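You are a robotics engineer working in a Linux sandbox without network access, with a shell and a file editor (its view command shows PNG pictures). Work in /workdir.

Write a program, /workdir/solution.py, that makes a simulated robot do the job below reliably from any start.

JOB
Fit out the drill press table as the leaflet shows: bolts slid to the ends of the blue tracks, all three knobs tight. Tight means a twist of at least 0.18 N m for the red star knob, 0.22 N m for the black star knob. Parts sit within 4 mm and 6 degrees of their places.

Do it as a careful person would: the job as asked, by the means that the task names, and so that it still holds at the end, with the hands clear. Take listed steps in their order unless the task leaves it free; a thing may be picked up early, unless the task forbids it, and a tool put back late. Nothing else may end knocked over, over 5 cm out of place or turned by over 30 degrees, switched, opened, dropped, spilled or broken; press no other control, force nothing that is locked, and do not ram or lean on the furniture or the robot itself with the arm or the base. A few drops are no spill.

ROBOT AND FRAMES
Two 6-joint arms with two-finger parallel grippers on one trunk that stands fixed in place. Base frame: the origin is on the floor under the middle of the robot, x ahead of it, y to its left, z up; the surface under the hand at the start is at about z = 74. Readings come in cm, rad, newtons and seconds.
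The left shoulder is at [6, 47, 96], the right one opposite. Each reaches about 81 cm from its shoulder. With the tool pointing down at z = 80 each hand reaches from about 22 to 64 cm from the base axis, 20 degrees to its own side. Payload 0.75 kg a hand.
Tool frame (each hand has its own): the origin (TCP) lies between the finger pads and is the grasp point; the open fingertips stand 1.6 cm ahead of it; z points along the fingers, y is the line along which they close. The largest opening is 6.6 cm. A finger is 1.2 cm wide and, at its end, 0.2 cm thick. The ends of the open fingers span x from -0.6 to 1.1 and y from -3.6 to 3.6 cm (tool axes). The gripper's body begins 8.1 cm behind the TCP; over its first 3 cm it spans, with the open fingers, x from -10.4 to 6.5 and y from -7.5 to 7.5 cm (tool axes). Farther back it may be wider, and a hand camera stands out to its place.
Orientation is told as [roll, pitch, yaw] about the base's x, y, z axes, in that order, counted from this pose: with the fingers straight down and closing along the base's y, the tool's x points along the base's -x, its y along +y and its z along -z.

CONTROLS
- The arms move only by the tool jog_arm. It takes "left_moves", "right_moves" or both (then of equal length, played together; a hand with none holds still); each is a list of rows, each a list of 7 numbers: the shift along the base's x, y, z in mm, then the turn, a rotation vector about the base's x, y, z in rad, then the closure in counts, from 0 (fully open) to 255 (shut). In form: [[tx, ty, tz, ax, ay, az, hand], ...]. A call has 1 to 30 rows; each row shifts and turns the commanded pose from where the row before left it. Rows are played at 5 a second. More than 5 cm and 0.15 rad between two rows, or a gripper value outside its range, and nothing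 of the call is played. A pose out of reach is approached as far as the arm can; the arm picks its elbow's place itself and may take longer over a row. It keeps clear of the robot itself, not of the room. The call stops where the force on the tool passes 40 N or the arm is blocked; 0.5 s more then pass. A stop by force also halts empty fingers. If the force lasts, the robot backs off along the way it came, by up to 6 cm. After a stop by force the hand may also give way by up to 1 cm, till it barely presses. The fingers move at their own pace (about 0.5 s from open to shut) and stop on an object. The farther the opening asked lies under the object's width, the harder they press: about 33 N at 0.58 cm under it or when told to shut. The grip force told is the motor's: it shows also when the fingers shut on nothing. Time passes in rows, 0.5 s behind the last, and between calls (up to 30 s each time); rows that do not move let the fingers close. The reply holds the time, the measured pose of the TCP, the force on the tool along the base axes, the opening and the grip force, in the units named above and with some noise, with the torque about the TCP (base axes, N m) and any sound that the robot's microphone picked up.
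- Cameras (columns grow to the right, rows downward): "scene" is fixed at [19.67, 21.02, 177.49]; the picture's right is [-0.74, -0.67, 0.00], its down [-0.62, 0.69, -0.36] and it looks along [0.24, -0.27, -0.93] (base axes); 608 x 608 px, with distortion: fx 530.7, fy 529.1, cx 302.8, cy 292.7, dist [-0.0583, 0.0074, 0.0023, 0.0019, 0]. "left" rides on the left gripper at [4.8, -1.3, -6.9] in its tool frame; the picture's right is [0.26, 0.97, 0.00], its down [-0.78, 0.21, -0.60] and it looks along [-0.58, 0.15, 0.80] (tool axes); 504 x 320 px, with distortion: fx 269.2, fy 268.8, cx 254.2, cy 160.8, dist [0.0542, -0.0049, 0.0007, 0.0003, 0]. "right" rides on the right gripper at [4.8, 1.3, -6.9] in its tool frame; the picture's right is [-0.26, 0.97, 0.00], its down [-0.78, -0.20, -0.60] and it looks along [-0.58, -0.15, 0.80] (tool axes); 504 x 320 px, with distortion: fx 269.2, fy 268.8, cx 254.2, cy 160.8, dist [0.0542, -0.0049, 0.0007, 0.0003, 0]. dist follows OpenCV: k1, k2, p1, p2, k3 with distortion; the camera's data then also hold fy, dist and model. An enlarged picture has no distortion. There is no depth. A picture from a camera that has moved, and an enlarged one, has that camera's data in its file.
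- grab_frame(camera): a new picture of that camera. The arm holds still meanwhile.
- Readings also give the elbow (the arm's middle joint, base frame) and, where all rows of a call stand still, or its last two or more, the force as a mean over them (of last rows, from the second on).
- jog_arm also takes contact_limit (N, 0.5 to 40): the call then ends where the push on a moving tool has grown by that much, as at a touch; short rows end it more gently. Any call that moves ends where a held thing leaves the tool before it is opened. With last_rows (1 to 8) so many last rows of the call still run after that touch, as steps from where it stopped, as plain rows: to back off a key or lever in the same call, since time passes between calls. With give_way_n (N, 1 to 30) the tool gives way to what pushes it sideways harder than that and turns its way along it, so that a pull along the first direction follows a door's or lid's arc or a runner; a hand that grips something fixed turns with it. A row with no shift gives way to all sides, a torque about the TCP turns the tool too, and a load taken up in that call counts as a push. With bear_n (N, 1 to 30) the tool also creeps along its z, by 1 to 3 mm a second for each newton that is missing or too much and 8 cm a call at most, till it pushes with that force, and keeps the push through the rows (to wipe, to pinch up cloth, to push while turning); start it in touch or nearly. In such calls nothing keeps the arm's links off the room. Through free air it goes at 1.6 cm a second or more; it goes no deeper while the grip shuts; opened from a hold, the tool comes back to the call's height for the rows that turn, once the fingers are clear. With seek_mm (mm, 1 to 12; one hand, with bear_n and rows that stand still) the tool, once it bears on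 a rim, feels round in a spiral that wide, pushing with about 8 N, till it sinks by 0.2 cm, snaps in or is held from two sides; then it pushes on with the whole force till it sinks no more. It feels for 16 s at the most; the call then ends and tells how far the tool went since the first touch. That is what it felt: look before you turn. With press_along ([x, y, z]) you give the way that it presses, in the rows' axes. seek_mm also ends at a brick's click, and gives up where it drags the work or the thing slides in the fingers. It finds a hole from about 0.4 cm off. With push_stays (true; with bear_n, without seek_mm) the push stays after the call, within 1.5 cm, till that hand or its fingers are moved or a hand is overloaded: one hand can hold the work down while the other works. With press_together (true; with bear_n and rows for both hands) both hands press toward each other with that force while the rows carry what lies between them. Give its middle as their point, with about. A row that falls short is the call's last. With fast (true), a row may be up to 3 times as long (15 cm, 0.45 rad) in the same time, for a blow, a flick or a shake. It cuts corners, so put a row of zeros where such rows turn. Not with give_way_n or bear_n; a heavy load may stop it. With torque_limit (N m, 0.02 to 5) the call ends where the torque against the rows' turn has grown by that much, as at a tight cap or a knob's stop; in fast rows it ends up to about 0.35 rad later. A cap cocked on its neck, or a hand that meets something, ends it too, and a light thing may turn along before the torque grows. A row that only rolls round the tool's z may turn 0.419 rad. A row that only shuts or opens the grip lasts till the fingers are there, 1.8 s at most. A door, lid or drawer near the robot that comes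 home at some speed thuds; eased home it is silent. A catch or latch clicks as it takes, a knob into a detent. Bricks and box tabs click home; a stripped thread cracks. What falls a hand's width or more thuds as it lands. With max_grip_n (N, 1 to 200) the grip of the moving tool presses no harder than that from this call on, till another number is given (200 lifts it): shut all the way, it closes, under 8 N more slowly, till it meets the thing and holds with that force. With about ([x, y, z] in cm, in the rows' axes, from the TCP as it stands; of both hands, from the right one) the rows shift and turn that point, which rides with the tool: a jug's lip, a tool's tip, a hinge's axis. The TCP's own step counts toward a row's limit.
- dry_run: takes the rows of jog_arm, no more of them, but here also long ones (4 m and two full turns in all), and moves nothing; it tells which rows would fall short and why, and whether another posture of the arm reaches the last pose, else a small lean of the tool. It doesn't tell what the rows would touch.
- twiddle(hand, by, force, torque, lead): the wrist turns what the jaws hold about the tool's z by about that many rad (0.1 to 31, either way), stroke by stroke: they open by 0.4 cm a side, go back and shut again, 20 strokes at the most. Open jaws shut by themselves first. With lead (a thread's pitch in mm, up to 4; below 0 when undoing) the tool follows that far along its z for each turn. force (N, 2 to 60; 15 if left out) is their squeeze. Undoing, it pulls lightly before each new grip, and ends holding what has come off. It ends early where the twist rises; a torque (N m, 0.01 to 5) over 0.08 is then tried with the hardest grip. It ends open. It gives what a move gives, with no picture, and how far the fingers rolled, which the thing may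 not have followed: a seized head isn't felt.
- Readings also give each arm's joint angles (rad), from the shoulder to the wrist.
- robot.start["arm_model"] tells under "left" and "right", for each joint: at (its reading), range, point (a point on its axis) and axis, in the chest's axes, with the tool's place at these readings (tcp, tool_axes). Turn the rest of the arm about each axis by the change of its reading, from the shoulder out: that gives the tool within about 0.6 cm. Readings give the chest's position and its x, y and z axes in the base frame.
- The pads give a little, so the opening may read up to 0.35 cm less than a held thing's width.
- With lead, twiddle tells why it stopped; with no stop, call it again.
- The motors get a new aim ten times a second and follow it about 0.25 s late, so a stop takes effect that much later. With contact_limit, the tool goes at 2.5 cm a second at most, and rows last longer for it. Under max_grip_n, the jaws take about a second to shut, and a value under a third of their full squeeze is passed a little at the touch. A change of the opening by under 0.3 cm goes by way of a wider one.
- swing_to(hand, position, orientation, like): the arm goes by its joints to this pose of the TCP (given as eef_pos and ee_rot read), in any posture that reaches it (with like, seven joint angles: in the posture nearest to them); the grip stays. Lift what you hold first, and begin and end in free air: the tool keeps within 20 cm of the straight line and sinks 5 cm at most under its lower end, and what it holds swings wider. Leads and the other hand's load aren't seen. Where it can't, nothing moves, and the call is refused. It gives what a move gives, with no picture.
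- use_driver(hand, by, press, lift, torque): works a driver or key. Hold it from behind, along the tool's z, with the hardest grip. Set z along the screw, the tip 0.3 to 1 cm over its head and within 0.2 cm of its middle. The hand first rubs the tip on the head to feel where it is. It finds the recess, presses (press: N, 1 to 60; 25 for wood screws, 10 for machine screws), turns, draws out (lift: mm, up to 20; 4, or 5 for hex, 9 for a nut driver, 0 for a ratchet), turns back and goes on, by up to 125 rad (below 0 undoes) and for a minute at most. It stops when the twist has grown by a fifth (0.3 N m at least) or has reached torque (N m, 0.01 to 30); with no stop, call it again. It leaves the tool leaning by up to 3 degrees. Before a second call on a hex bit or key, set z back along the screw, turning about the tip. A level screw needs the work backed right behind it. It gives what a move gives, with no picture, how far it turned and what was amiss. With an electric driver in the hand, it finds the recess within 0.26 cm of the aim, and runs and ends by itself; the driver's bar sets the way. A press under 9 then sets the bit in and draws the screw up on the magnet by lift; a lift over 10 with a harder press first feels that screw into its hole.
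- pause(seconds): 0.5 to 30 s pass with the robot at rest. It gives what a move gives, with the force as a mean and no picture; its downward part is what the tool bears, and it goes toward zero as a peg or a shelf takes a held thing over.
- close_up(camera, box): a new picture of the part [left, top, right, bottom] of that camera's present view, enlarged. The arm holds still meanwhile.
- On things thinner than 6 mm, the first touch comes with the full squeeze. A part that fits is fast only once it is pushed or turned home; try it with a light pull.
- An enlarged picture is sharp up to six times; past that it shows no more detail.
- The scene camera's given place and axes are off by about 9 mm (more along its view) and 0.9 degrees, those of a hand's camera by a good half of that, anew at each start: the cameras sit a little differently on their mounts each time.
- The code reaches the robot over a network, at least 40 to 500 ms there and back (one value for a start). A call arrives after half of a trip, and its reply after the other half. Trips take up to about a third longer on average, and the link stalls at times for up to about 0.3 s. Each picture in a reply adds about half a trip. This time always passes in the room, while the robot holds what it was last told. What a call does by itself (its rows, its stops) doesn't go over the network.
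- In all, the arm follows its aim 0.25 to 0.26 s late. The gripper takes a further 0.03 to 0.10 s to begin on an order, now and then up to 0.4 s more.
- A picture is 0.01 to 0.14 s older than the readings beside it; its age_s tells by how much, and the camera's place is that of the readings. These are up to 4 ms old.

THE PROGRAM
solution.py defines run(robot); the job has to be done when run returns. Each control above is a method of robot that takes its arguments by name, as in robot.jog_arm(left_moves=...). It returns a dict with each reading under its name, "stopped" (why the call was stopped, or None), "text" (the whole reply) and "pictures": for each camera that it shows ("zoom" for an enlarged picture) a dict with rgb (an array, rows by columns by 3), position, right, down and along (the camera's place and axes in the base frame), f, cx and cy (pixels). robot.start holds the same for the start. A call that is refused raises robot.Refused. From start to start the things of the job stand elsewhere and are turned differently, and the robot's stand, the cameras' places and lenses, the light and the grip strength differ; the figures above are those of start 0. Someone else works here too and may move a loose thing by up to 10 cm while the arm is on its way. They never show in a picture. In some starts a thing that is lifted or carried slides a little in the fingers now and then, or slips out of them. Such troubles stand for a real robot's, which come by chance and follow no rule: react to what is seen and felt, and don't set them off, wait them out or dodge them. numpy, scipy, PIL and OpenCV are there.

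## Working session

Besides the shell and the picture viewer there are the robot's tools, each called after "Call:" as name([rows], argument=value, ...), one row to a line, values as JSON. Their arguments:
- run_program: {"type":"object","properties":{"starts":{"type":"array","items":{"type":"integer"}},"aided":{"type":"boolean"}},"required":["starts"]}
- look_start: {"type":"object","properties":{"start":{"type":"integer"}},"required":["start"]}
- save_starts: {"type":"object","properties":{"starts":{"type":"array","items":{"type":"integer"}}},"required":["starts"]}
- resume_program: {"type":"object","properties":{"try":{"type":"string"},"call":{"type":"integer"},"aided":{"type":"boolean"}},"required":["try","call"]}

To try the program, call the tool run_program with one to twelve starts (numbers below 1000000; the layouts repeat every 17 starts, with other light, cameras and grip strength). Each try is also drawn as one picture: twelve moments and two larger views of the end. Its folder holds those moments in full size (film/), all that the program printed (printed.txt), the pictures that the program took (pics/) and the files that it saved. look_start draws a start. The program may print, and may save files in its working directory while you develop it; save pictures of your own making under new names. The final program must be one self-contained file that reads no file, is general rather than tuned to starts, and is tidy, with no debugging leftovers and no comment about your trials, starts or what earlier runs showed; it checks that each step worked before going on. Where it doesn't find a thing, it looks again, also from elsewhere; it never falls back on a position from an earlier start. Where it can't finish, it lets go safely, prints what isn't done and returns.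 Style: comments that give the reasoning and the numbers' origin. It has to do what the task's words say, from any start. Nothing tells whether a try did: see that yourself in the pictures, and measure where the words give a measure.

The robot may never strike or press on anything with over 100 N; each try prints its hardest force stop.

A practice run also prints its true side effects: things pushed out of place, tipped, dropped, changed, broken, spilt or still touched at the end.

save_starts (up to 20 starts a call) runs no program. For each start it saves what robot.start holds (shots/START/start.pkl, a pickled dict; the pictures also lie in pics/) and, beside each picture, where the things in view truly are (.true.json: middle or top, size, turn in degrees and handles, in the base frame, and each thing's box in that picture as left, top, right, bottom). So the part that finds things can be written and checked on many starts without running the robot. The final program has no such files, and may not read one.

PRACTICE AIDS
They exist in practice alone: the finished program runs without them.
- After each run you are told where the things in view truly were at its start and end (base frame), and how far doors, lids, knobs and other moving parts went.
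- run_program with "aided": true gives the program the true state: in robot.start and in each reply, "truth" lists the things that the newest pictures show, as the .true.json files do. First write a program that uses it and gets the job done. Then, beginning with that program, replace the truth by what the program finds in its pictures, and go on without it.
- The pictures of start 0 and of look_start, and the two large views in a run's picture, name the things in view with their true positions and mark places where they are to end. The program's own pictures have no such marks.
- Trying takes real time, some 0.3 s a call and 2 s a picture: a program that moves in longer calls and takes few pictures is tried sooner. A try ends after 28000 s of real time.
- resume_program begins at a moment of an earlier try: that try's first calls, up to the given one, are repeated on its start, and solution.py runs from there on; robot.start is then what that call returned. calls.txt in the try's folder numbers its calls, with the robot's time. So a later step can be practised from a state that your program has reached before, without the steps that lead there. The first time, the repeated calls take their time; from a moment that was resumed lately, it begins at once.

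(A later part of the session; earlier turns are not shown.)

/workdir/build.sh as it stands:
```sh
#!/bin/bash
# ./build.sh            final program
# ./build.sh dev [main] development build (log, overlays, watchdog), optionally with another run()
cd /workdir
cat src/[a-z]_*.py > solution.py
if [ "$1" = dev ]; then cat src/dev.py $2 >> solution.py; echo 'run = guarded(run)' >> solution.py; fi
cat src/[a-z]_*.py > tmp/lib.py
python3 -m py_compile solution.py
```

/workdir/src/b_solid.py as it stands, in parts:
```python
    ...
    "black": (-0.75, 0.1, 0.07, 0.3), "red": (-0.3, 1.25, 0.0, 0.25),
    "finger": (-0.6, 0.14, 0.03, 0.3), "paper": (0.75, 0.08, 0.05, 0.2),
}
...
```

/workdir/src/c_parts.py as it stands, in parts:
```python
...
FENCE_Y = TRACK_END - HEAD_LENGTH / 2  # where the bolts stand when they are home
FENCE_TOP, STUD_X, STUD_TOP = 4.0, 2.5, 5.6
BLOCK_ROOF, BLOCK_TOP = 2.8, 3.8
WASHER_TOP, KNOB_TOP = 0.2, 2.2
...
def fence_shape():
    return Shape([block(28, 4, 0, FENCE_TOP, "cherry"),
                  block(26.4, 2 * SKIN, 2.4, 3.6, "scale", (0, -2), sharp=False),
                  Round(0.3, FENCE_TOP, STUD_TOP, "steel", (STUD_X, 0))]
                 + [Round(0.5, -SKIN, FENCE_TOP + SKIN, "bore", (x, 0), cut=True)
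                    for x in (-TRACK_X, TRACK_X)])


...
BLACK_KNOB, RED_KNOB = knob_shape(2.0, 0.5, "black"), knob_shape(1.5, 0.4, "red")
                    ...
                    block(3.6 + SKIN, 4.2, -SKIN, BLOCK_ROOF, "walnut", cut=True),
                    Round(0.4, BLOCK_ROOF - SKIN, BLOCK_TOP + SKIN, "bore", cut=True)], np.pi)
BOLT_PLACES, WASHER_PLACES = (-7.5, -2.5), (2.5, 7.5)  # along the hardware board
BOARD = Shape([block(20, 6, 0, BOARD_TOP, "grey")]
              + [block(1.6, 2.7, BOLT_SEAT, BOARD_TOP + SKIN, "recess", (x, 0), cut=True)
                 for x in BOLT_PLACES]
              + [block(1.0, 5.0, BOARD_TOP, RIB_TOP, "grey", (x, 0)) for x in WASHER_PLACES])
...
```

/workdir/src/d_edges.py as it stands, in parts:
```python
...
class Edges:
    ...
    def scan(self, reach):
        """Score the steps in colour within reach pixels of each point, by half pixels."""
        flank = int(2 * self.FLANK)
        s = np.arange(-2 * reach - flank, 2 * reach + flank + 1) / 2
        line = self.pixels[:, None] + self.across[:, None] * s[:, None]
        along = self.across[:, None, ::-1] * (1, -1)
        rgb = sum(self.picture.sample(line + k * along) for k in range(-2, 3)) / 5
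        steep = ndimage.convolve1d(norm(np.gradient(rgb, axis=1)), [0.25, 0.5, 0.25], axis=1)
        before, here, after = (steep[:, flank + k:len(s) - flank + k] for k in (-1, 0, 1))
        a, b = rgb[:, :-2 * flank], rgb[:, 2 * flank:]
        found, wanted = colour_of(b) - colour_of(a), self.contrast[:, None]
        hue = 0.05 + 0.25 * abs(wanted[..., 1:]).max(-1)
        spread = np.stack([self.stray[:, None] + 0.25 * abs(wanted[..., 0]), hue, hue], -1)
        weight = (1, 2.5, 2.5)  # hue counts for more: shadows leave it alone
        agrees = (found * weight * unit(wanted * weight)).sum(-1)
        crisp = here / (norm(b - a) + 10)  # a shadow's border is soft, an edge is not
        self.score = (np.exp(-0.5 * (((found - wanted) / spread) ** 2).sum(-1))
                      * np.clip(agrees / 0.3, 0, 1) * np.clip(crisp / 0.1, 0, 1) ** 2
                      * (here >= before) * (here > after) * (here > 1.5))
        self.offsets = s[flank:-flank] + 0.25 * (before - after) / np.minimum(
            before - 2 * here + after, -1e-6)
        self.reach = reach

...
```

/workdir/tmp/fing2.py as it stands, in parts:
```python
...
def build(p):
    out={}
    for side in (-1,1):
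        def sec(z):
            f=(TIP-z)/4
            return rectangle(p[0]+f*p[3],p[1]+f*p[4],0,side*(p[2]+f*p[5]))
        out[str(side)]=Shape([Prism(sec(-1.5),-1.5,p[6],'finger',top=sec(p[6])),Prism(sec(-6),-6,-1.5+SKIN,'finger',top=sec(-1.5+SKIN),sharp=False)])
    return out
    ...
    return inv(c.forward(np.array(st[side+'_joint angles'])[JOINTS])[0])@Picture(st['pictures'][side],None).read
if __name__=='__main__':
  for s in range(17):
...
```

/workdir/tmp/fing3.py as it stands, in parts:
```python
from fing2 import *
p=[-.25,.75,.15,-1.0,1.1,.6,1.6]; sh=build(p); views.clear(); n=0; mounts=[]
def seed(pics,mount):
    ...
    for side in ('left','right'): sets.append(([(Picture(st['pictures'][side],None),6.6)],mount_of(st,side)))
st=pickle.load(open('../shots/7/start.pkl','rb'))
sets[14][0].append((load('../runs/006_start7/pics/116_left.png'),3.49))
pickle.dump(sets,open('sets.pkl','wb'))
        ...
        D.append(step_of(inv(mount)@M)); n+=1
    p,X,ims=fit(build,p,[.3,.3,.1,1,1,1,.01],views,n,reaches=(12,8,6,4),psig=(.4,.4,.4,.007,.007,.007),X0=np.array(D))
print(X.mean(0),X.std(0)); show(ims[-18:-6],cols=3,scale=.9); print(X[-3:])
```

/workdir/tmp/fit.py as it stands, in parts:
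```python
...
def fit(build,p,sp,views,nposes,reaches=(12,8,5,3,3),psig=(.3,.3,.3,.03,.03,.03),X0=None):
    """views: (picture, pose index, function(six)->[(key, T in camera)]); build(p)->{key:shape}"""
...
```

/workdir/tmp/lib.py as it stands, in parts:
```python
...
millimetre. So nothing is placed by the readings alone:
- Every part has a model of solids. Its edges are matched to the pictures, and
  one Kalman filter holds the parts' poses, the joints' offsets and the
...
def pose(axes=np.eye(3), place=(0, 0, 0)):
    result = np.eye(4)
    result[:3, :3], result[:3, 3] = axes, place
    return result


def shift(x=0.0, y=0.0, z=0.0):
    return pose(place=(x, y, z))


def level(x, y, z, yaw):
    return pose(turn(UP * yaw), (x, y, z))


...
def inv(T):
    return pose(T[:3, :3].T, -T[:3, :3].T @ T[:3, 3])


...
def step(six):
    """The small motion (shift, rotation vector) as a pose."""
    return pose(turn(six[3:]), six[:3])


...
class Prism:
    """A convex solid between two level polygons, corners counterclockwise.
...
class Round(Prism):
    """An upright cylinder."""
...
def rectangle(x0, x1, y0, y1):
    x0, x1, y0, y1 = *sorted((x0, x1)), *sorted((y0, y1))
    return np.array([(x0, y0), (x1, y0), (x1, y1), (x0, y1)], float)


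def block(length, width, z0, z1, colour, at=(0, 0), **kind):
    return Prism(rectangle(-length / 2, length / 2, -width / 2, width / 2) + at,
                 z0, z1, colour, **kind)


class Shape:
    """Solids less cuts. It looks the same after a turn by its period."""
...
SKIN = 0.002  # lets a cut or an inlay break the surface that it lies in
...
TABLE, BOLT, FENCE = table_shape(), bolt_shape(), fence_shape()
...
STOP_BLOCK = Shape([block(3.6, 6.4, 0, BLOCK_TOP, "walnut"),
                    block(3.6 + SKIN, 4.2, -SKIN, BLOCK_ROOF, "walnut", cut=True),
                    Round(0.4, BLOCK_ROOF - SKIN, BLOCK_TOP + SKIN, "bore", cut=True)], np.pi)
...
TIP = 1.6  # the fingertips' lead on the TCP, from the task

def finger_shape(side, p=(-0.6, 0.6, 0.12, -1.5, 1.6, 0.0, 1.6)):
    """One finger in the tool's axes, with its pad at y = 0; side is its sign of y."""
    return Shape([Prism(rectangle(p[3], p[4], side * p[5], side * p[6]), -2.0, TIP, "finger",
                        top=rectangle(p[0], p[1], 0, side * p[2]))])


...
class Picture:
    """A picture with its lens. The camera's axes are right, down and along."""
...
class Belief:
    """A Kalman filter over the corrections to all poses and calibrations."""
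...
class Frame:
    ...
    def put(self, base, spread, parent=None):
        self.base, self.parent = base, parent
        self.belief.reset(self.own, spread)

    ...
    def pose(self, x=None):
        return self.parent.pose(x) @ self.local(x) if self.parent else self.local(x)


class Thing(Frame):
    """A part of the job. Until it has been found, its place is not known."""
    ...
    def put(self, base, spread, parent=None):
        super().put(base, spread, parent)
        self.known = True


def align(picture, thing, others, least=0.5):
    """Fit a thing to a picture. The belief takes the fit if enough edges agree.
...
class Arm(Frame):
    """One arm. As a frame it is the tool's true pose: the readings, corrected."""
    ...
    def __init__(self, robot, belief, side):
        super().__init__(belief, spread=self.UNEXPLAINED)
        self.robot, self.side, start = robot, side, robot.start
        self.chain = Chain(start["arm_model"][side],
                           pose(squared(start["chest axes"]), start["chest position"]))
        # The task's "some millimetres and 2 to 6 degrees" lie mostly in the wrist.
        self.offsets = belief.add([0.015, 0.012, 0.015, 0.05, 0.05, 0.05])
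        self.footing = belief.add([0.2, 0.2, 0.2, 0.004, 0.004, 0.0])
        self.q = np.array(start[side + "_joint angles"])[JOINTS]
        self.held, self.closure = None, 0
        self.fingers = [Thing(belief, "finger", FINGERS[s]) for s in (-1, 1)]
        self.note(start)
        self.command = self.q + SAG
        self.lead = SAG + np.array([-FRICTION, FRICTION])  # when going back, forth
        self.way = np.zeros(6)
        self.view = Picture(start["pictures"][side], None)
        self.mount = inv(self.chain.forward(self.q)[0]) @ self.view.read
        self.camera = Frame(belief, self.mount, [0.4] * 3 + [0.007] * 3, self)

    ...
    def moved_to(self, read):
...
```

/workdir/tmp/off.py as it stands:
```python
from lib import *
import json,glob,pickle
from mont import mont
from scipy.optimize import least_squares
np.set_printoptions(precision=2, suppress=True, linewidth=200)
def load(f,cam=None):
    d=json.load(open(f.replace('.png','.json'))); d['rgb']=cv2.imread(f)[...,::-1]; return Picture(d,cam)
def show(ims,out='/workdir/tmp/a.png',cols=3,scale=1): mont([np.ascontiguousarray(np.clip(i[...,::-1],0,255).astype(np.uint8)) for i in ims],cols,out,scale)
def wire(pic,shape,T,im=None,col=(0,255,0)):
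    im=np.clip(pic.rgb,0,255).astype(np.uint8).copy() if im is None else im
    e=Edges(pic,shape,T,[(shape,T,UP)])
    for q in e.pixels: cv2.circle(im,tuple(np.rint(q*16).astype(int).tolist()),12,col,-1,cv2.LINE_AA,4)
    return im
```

View /workdir/tmp/a.png

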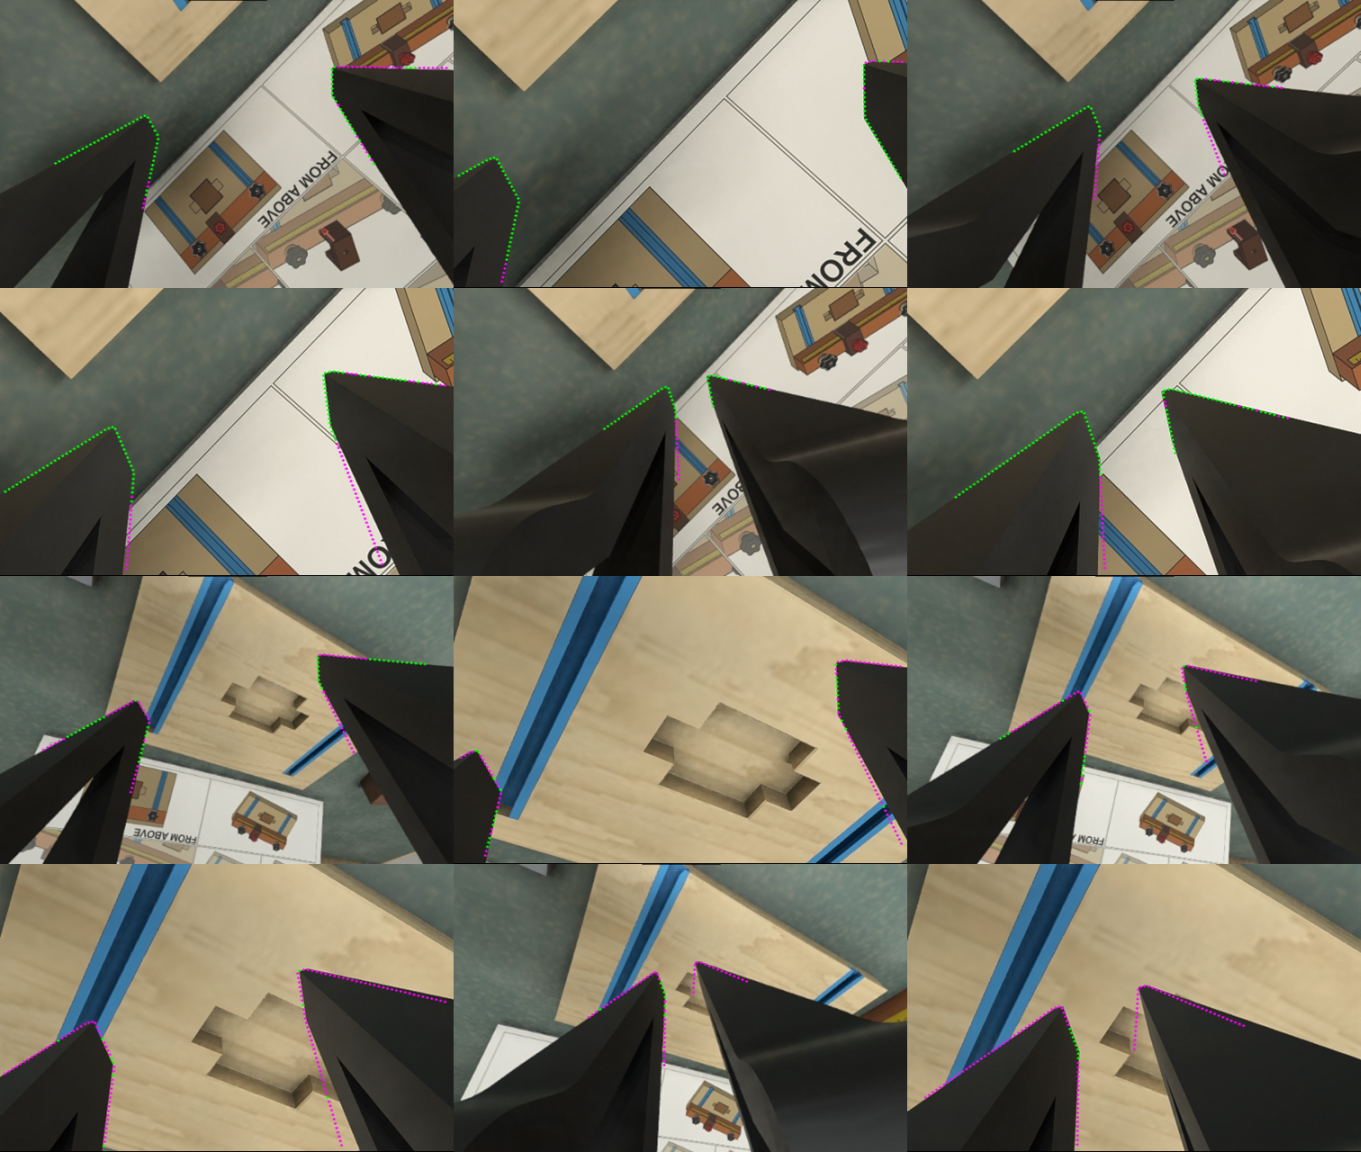

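```bash
cd /workdir && python3 - <<'E'
s=open('src/b_solid.py').read(); s=s.replace('"finger": (-0.6, 0.14, 0.03, 0.3)','"finger": (-0.6, 0.14, 0.03, 0.7)'); open('src/b_solid.py','w').write(s)
s=open('src/d_edges.py').read(); s=s.replace("hue = 0.05 + 0.25 * abs(wanted[..., 1:]).max(-1)","hue = 0.05 + 0.25 * abs(wanted[..., 1:]).max(-1) + self.stray[:, None] ** 3 / 2"); open('src/d_edges.py','w').write(s)
E
./build.sh; cd tmp; sed -i "s/p\[1\]+f\*p\[4\],0,side/p[1]+f*p[4],side*(p[8]+f*p[7]),side/" fing2.py; sed -i "s/p=\[-.25,.75,.15,-1.0,1.1,.6,1.6\]/p=[-.15,.85,.15,-.8,1.0,1.2,1.6,.1,0]/; s/\[.3,.3,.1,1,1,1,.01\]/[.3,.3,.1,1,1,1,.01,.3,.02]/" fing3.py; python3 fing3.py | tail -7
```

```text
+- [0.064 0.063 0.007 0.015 0.009 0.022 0.01  0.007 0.002] median res mm 0.029
p [-0.051  0.942  0.145 -1.393  0.812  1.703  1.586  0.376 -0.007] 
+- [0.064 0.063 0.007 0.015 0.009 0.022 0.01  0.007 0.002] median res mm 0.029
[-0.049 -0.089  0.14  -0.     0.001  0.001] [0.363 0.28  0.599 0.004 0.004 0.005]
[[-0.427  0.03   0.788  0.001 -0.001  0.008]
 [-0.108 -0.239  0.641  0.007  0.008  0.003]
 [ 0.158 -0.376  0.128  0.009  0.004  0.001]]
```

View /workdir/tmp/a.png

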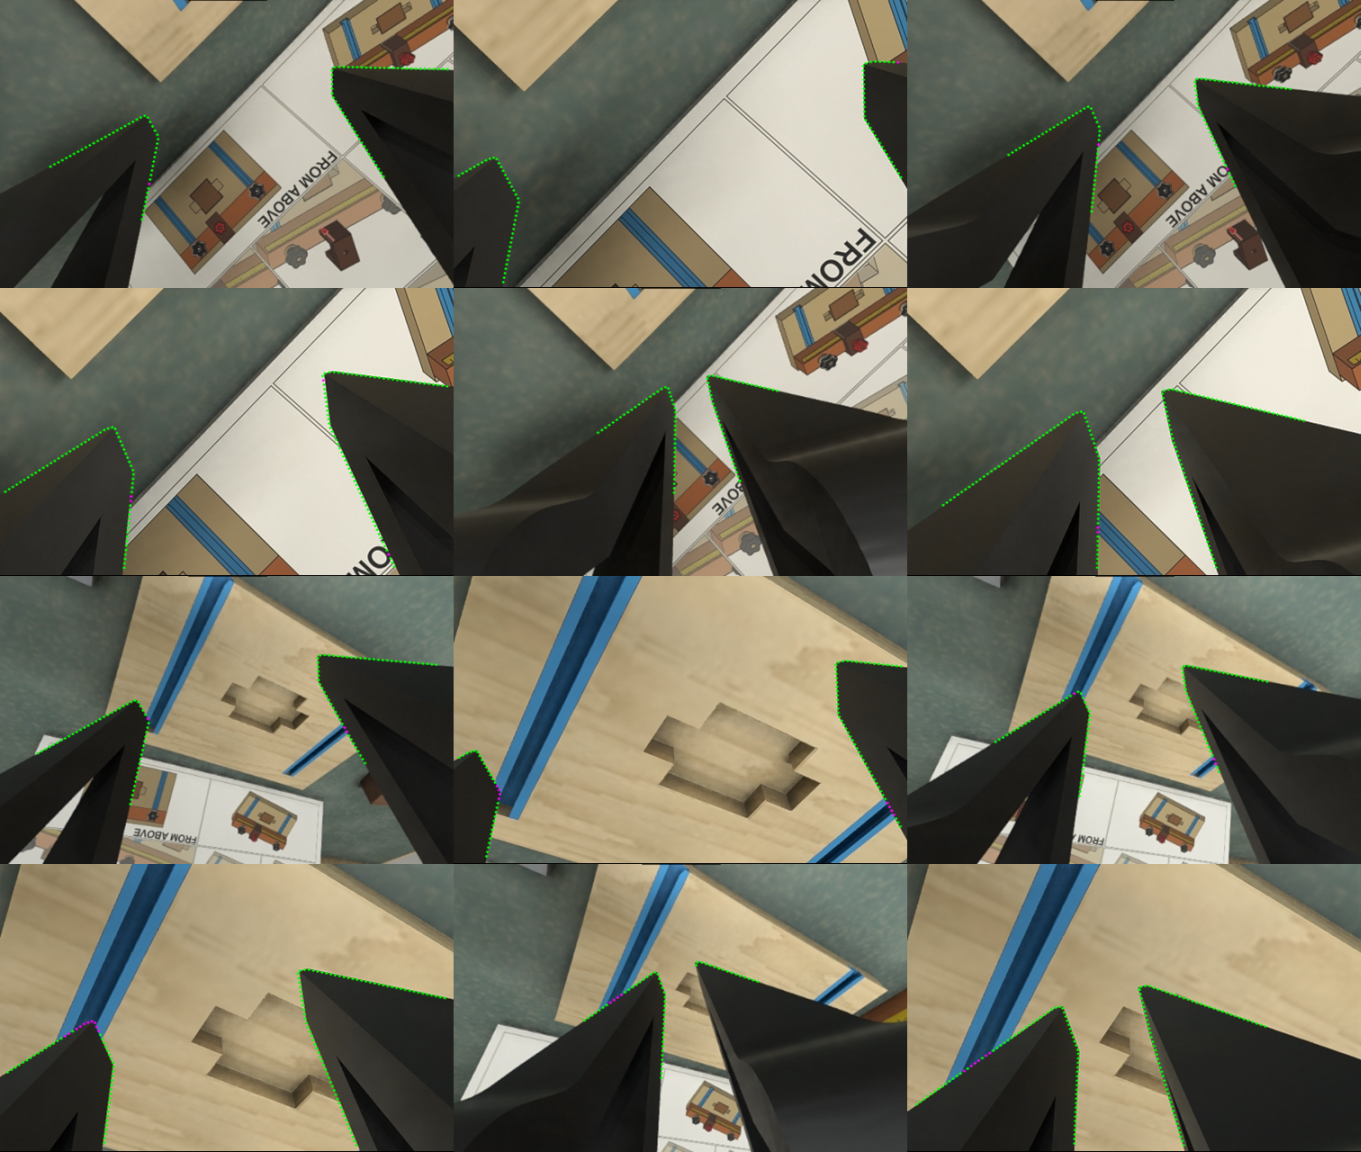

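```bash
cd /workdir && python3 - <<'E'
s=open('src/c_parts.py').read()
i=s.index('def finger_shape')
s=s[:i]+'''def finger_shape(side):
    """One finger in the tool's axes, with its tip's pad at y = 0; side is its sign of y."""
    def section(z):  # a wedge, as fitted to its outline at three openings
        back = TIP - z
        return rectangle(-0.05 - 0.348 * back, 0.94 + 0.203 * back,
                         side * 0.094 * back, side * (0.145 + 0.426 * back))
    return Shape([Prism(section(-1.5), -1.5, TIP, "finger", top=section(TIP)),
                  Prism(section(-6), -6, -1.5, "finger", top=section(-1.5), sharp=False)])


FINGERS = {side: finger_shape(side) for side in (-1, 1)}

'''
open('src/c_parts.py','w').write(s)
s=open('src/f_arm.py').read()
s=s.replace("[0.4] * 3 + [0.007] * 3, self)","[0.38, 0.3, 0.6, 0.005, 0.005, 0.005], self)")
open('src/f_arm.py','w').write(s)
E
./build.sh; cd tmp; cat > parts.py <<'E'
from fit import *
import lib,types,sys
st=pickle.load(open('../shots/7/start.pkl','rb'))
def views_of(run,nums,side,things,main):
    """things: key->(shape,T). Returns per-view camera-from-world after align"""
    b=Belief(); A=Arm(types.SimpleNamespace(start=st),b,side); out=[]
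    pic=Picture(st['pictures'][side],A.camera)
    for f in A.fingers: align(pic,f,A.fingers)
    th={}
    for k,(s,T) in things.items(): th[k]=Thing(b,k,s); th[k].put(T,[.1,.1,.05,.003,.003,.02])
    for grp in nums:
        pics=[load(glob.glob('../runs/%s/pics/%03d_*.png'%(run,n))[0],A.camera) for n in grp]; A.moved_to(pics[0].read@inv(A.mount)); o=[]
        for k,t in th.items():
            if k[0]=='_': o.append(align(pics[0],t,[*th.values(),*A.fingers],.3))
        for p in pics: o.append(align(p,th[main],[*th.values(),*A.fingers],.2))
        print(grp,[None if v is None else round(v,2) for v in o])
        out.append((pics,inv(A.camera.pose())@th[main].pose(),[inv(A.camera.pose())@f.pose() for f in A.fingers]))
    return out
def go(name,build,p,sp,vs,rel={'a':np.eye(4)},**k):
    views=[]
    for i,(pics,T,F) in enumerate(vs):
        for pic in pics: views.append((pic,i,lambda x,T=T,F=F:[(k.rstrip('0123456789'),T@step(x)@R) for k,R in rel.items()]+[('_l',F[0]),('_r',F[1])]))
    print(name); p,X,ims=fit(lambda p:{**build(p),'_l':FINGERS[-1],'_r':FINGERS[1]},p,sp,views,len(vs),**k); return ims[1::2]
d=np.radians; tab={'_t':(TABLE,level(53.5,0,74,d(-91)))}
if __name__=='__main__':
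    ims=[]
    vs=views_of('006_start7',[(2,2),(5,6),(8,10),(12,13)],'left',{**tab,'a':(FENCE,level(46.3,20.2,74,d(-170)))},'a')
    def fence(p): return {'a':Shape([block(28,4,0,p[0],'cherry'),block(p[1],2*SKIN,p[2],p[3],'scale',(0,-2)),Round(p[4],p[0],5.55,'steel',(p[6],0)),Round(p[4]*.8,5.55,5.6,'grey',(p[6],0))]+[Round(p[5],-SKIN,p[0]+SKIN,'bore',(x,0),cut=True) for x in(-9.5,9.5)])}
    ims+=go('fence',fence,[4,27,2.4,3.6,.3,.45,2.5],[.3,1,.3,.3,.1,.1,.1],vs,reaches=(20,12,8,5,3))
    vs=views_of('006_start7',[(2,2),(17,18),(21,22)],'left',{**tab,'_f':(FENCE,level(46.3,20.2,74,d(-170))),'a':(STOP_BLOCK,level(63.9,32.2,74,d(177)))},'a')[1:]
    def blk(p): return {'a':Shape([block(3.6,p[3],0,3.8,'walnut'),block(3.6+SKIN,p[0],-SKIN,p[1],'walnut',cut=True),Round(p[2],p[1]-SKIN,3.8+SKIN,'bore',cut=True)])}
    ims+=go('block',blk,[4.2,2.8,.35,6.4],[.3,.3,.1,.03],vs,reaches=(20,12,8,5,3))
    show(ims,cols=3)
E
python3 parts.py
```

```text
(2, 2) [np.float64(0.82), np.float64(0.88), np.float64(0.88)]
(5, 6) [np.float64(0.6), np.float64(0.3), np.float64(0.62)]
(8, 10) [np.float64(0.41), np.float64(0.72), np.float64(0.82)]
(12, 13) [np.float64(0.74), np.float64(0.57), np.float64(0.8)]
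fence
p [ 3.711 27.246  2.117  3.374  0.287  0.516  2.398] 
+- [0.008 0.015 0.008 0.009 0.002 0.002 0.01 ] median res mm 0.071
(2, 2) [np.float64(0.82), np.float64(0.88), np.float64(0.94), np.float64(0.94)]
(17, 18) [None, np.float64(0.0), np.float64(0.86), np.float64(0.86)]
(21, 22) [None, np.float64(0.42), np.float64(0.69), np.float64(0.59)]
block
p [4.194 2.651 0.366 6.414] 
+- [0.009 0.007 0.003 0.009] median res mm 0.053
```

View /workdir/tmp/a.png

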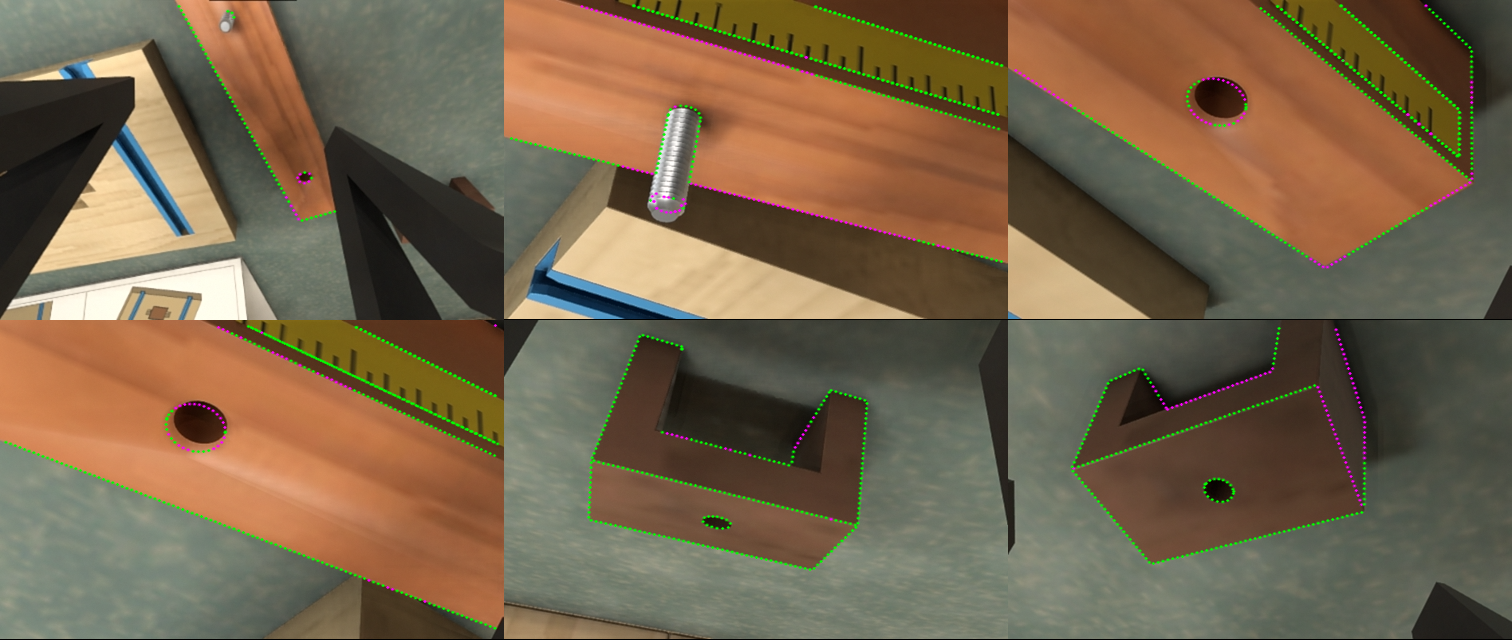

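```bash
cd /workdir && sed -i 's/FENCE_TOP, STUD_X, STUD_TOP = 4.0/FENCE_TOP, STUD_X, STUD_TOP = 3.6/; s/BLOCK_ROOF, BLOCK_TOP = 2.8/BLOCK_ROOF, BLOCK_TOP = 2.6/; s/Round(0.5, -SKIN, FENCE_TOP/Round(0.45, -SKIN, FENCE_TOP/; s/Round(0.4, BLOCK_ROOF/Round(0.36, BLOCK_ROOF/; s/block(26.4, 2 \* SKIN, 2.4, 3.6/block(27.2, 2 * SKIN, 2.0, 3.3/' src/c_parts.py && ./build.sh && cd tmp && sed -i 's/\[4,27,2.4,3.6,.3,.45,2.5\]/[3.6,27.2,2.0,3.3,.3,.45,2.5]/; s/\[4.2,2.8,.35,6.4\]/[4.2,2.6,.35,6.4]/' parts.py && python3 parts.py | grep -v '^('; cp a.png b.png
cat > parts2.py <<'E'
from parts import *
ims=[]
def knob(col):
    def f(p):
        s=[Round(p[0],p[5],2.2,col,sharp=False),Round(p[1],0,p[5],col),Round(p[2],0,2.2+SKIN,'brass'),Round(p[3],-SKIN,2.2+2*SKIN,'bore',cut=True)]
        for a in np.arange(6)*np.pi/3: s.append(Round(p[4],p[5],p[6],col,(p[7]-p[4])*np.array([np.cos(a),np.sin(a)])))
        return {'a':Shape(s)}
    return f
B=level(56.3,-28.6,74,d(-72)); brd={'_b':(BOARD,B)}
vs=views_of('006_start7',[(28,29),(32,33)],'right',{'a':(BLACK_KNOB,level(42.1,-35,74,d(-133)))},'a')
ims+=go('black',knob('black'),[1.6,.9,.52,.42,.45,1.0,2.05,2.0],[.01,.2,.1,.1,.2,.3,.2,.003],vs,reaches=(20,12,8,5,3))
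vs=views_of('006_start7',[(36,37),(40,41)],'right',{**tab,'a':(RED_KNOB,level(40.5,-17.9,74,d(-91)))},'a')
ims+=go('red',knob('red'),[1.2,.75,.42,.32,.35,1.0,2.05,1.5],[.01,.2,.1,.1,.2,.3,.2,.003],vs,reaches=(20,12,8,5,3))
def board(p):
    nose=[(p[7],p[8]),(p[9],1.2),(-p[9],1.2),(-p[7],p[8])]
    return {'a':Shape([block(20,6,0,p[0],'grey')]+[block(p[1],p[2],.5,p[0]+SKIN,'recess',(x,0),cut=True) for x in(-7.5,-2.5)]+[block(p[3],p[4],p[0],2.2,'grey',(x,0)) for x in (2.5,7.5)]),
      'w':Shape([Round(p[5],0,p[13],'brass'),Round(p[6],-SKIN,p[13]+SKIN,'brass',cut=True)]),
      'b':Shape([Prism(np.r_[nose,-np.array(nose)],0,p[10],'steel'),Round(p[11],p[10],5.32,'steel'),Round(p[12],5.32,5.4,'grey')])}
vs=views_of('006_start7',[(44,45),(48,49),(52,53)],'right',{**tab,'a':(BOARD,B)},'a')+views_of('004_start7',[(33,33),(41,42),(41,43),(47,48),(47,49)],'right',{**tab,'a':(BOARD,B)},'a')[1:]
ims+=go('board',board,[1.2,1.6,2.7,.85,5,1.2,.45,.65,.7,.27,.3,.4,.32,.2],[.3,.2,.2,.2,.5,.05,.1,.05,.2,.2,.1,.05,.1,.03],vs,{'a':np.eye(4),'w1':shift(2.5,0,2.2),'w2':shift(7.5,0,2.2),'b1':shift(-7.5,0,.5),'b2':shift(-2.5,0,.5)},reaches=(30,20,12,8,5,3))
show(ims,cols=3)
E
python3 parts2.py | sed 's/np.float64//g'
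```

```text
fence
p [ 3.71  27.246  2.115  3.373  0.288  0.514  2.396] 
+- [0.008 0.015 0.008 0.008 0.002 0.002 0.01 ] median res mm 0.069
block
p [4.194 2.651 0.366 6.414] 
+- [0.009 0.007 0.003 0.009] median res mm 0.055
(28, 29) [(0.63), (0.57)]
(32, 33) [(0.63), (0.42)]
black
p [1.6   0.904 0.573 0.466 0.509 1.055 2.103 1.998] 
+- [0.01  0.006 0.003 0.003 0.004 0.007 0.004 0.003] median res mm 0.162
(36, 37) [(0.81), (0.78), (0.45)]
(40, 41) [(0.68), (0.63), (0.42)]
red
p [1.2   0.895 0.447 0.275 0.378 1.092 1.933 1.501] 
+- [0.01  0.005 0.002 0.008 0.006 0.007 0.006 0.003] median res mm 0.098
(44, 45) [None, (0.6), (0.51)]
(48, 49) [(0.35), (0.52), (0.46)]
(52, 53) [None, (0.39), (0.32)]
(33, 33) [(0.67), (0.96), (1.0)]
(41, 42) [(0.87), (0.76), (0.61)]
(41, 43) [(0.85), (0.76), (0.77)]
(47, 48) [None, (0.76), (0.76)]
(47, 49) [None, (0.75), (0.69)]
board
p [1.405 1.518 2.625 0.954 4.98  1.193 0.478 0.639 0.754 0.247 0.378 0.394 0.325 0.269] 
+- [0.002 0.003 0.003 0.003 0.003 0.001 0.001 0.003 0.006 0.005 0.005 0.001 0.009 0.002] median res mm 0.089
```

View /workdir/tmp/a.png

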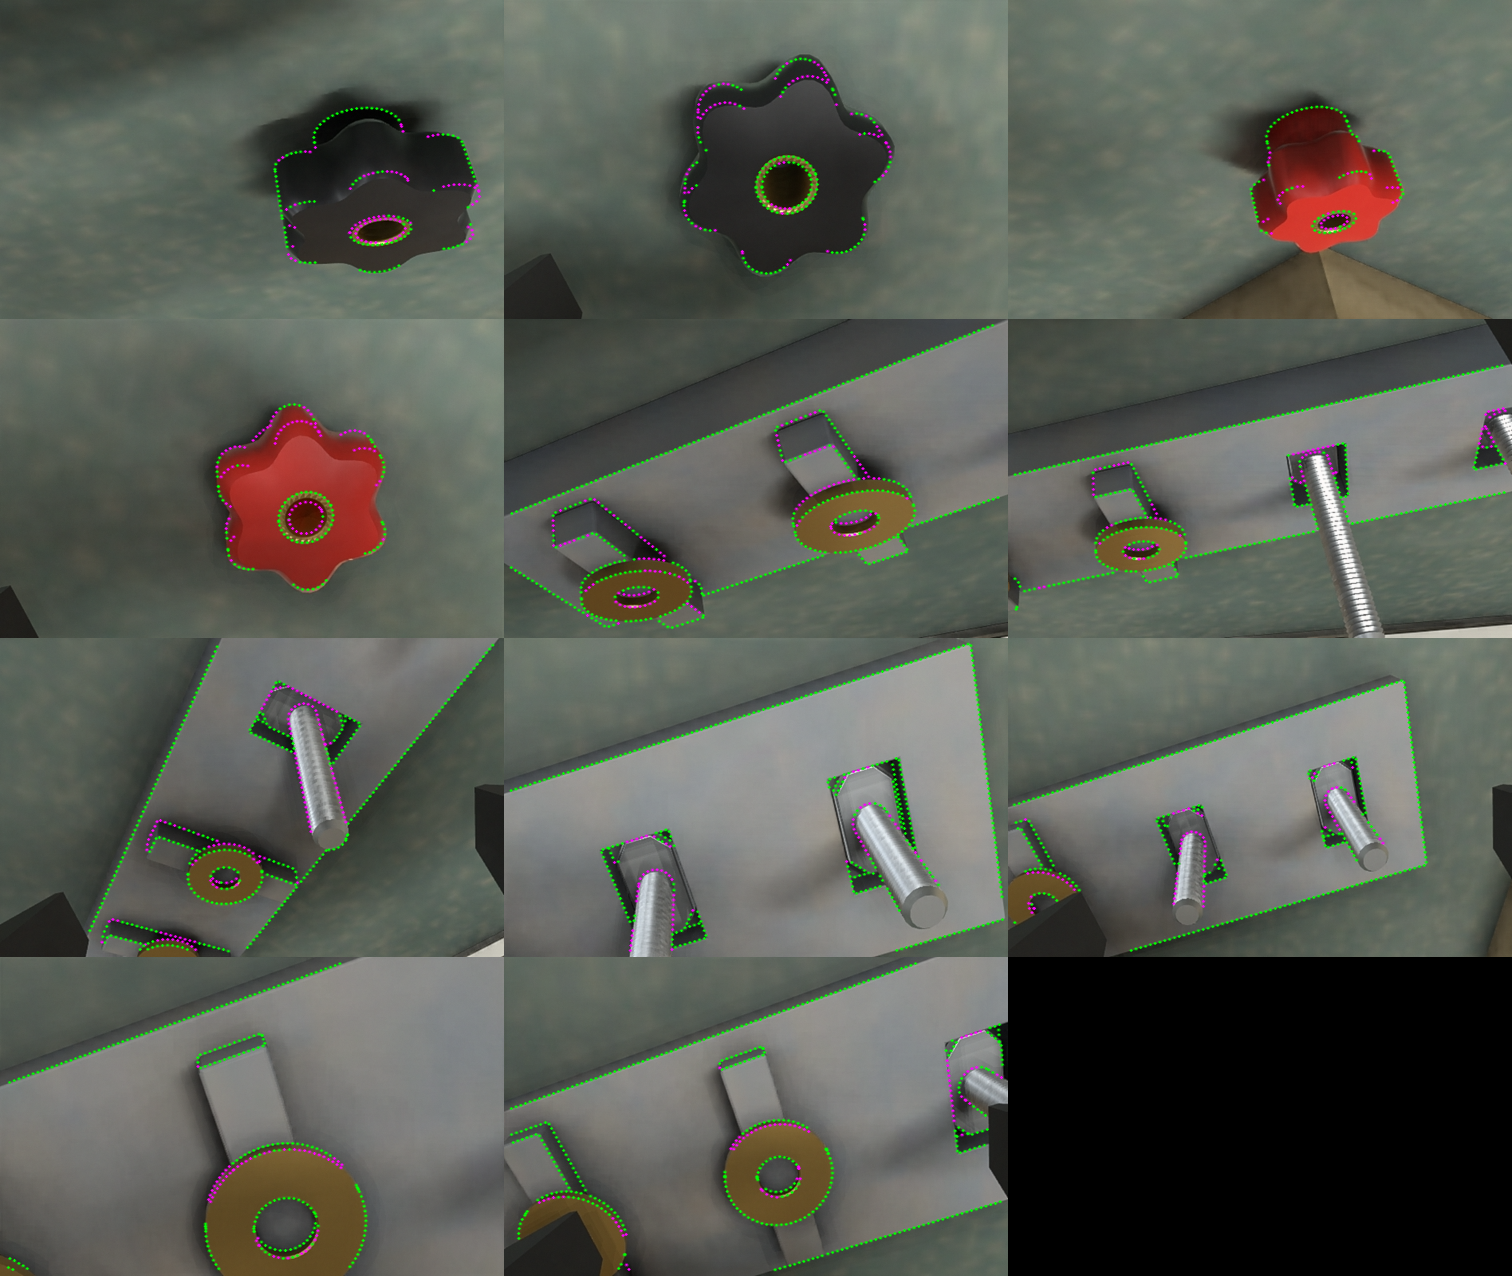

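```bash
cd /workdir/tmp && cat > parts3.py <<'E'
from parts import *
vs=views_of('006_start7',[(2,2),(5,6),(8,10),(12,13)],'left',{**tab,'a':(FENCE,level(46.3,20.2,74,d(-170)))},'a')
def fence(p): return {'a':Shape([block(28,p[9],0,p[0],'cherry'),block(p[1],2*SKIN,p[2],p[3],'scale',(0,-p[9]/2)),Round(p[4],p[0],p[8],'steel',(p[6],0))]+[Round(p[5],-SKIN,p[0]+SKIN,'bore',(x*p[7],p[10]),cut=True) for x in(-1,1)])}
ims=go('fence',fence,[3.6,27.2,2.0,3.3,.3,.44,2.5,9.5,5.55,4,0],[.3,1,.3,.3,.1,.02,.1,.2,.3,.1,.1],vs,reaches=(12,8,5,3))
z=lambda n,x,y:cv2.resize(cv2.imread('../runs/006_start7/pics/%03d_zoom.png'%n)[y-40:y+40,x-63:x+63,::-1],None,fx=4,fy=4,interpolation=cv2.INTER_CUBIC)
show(ims[1:]+[z(10,213,97),z(13,200,102),z(6,165,195)])
E
python3 parts3.py | grep -v '^('
```

```text
fence
p [ 3.594 27.194  2.038  3.26   0.282  0.455  2.44   9.483  5.435  4.    -0.155] 
+- [0.019 0.016 0.013 0.018 0.002 0.002 0.016 0.009 0.026 0.01  0.005] median res mm 0.070
```

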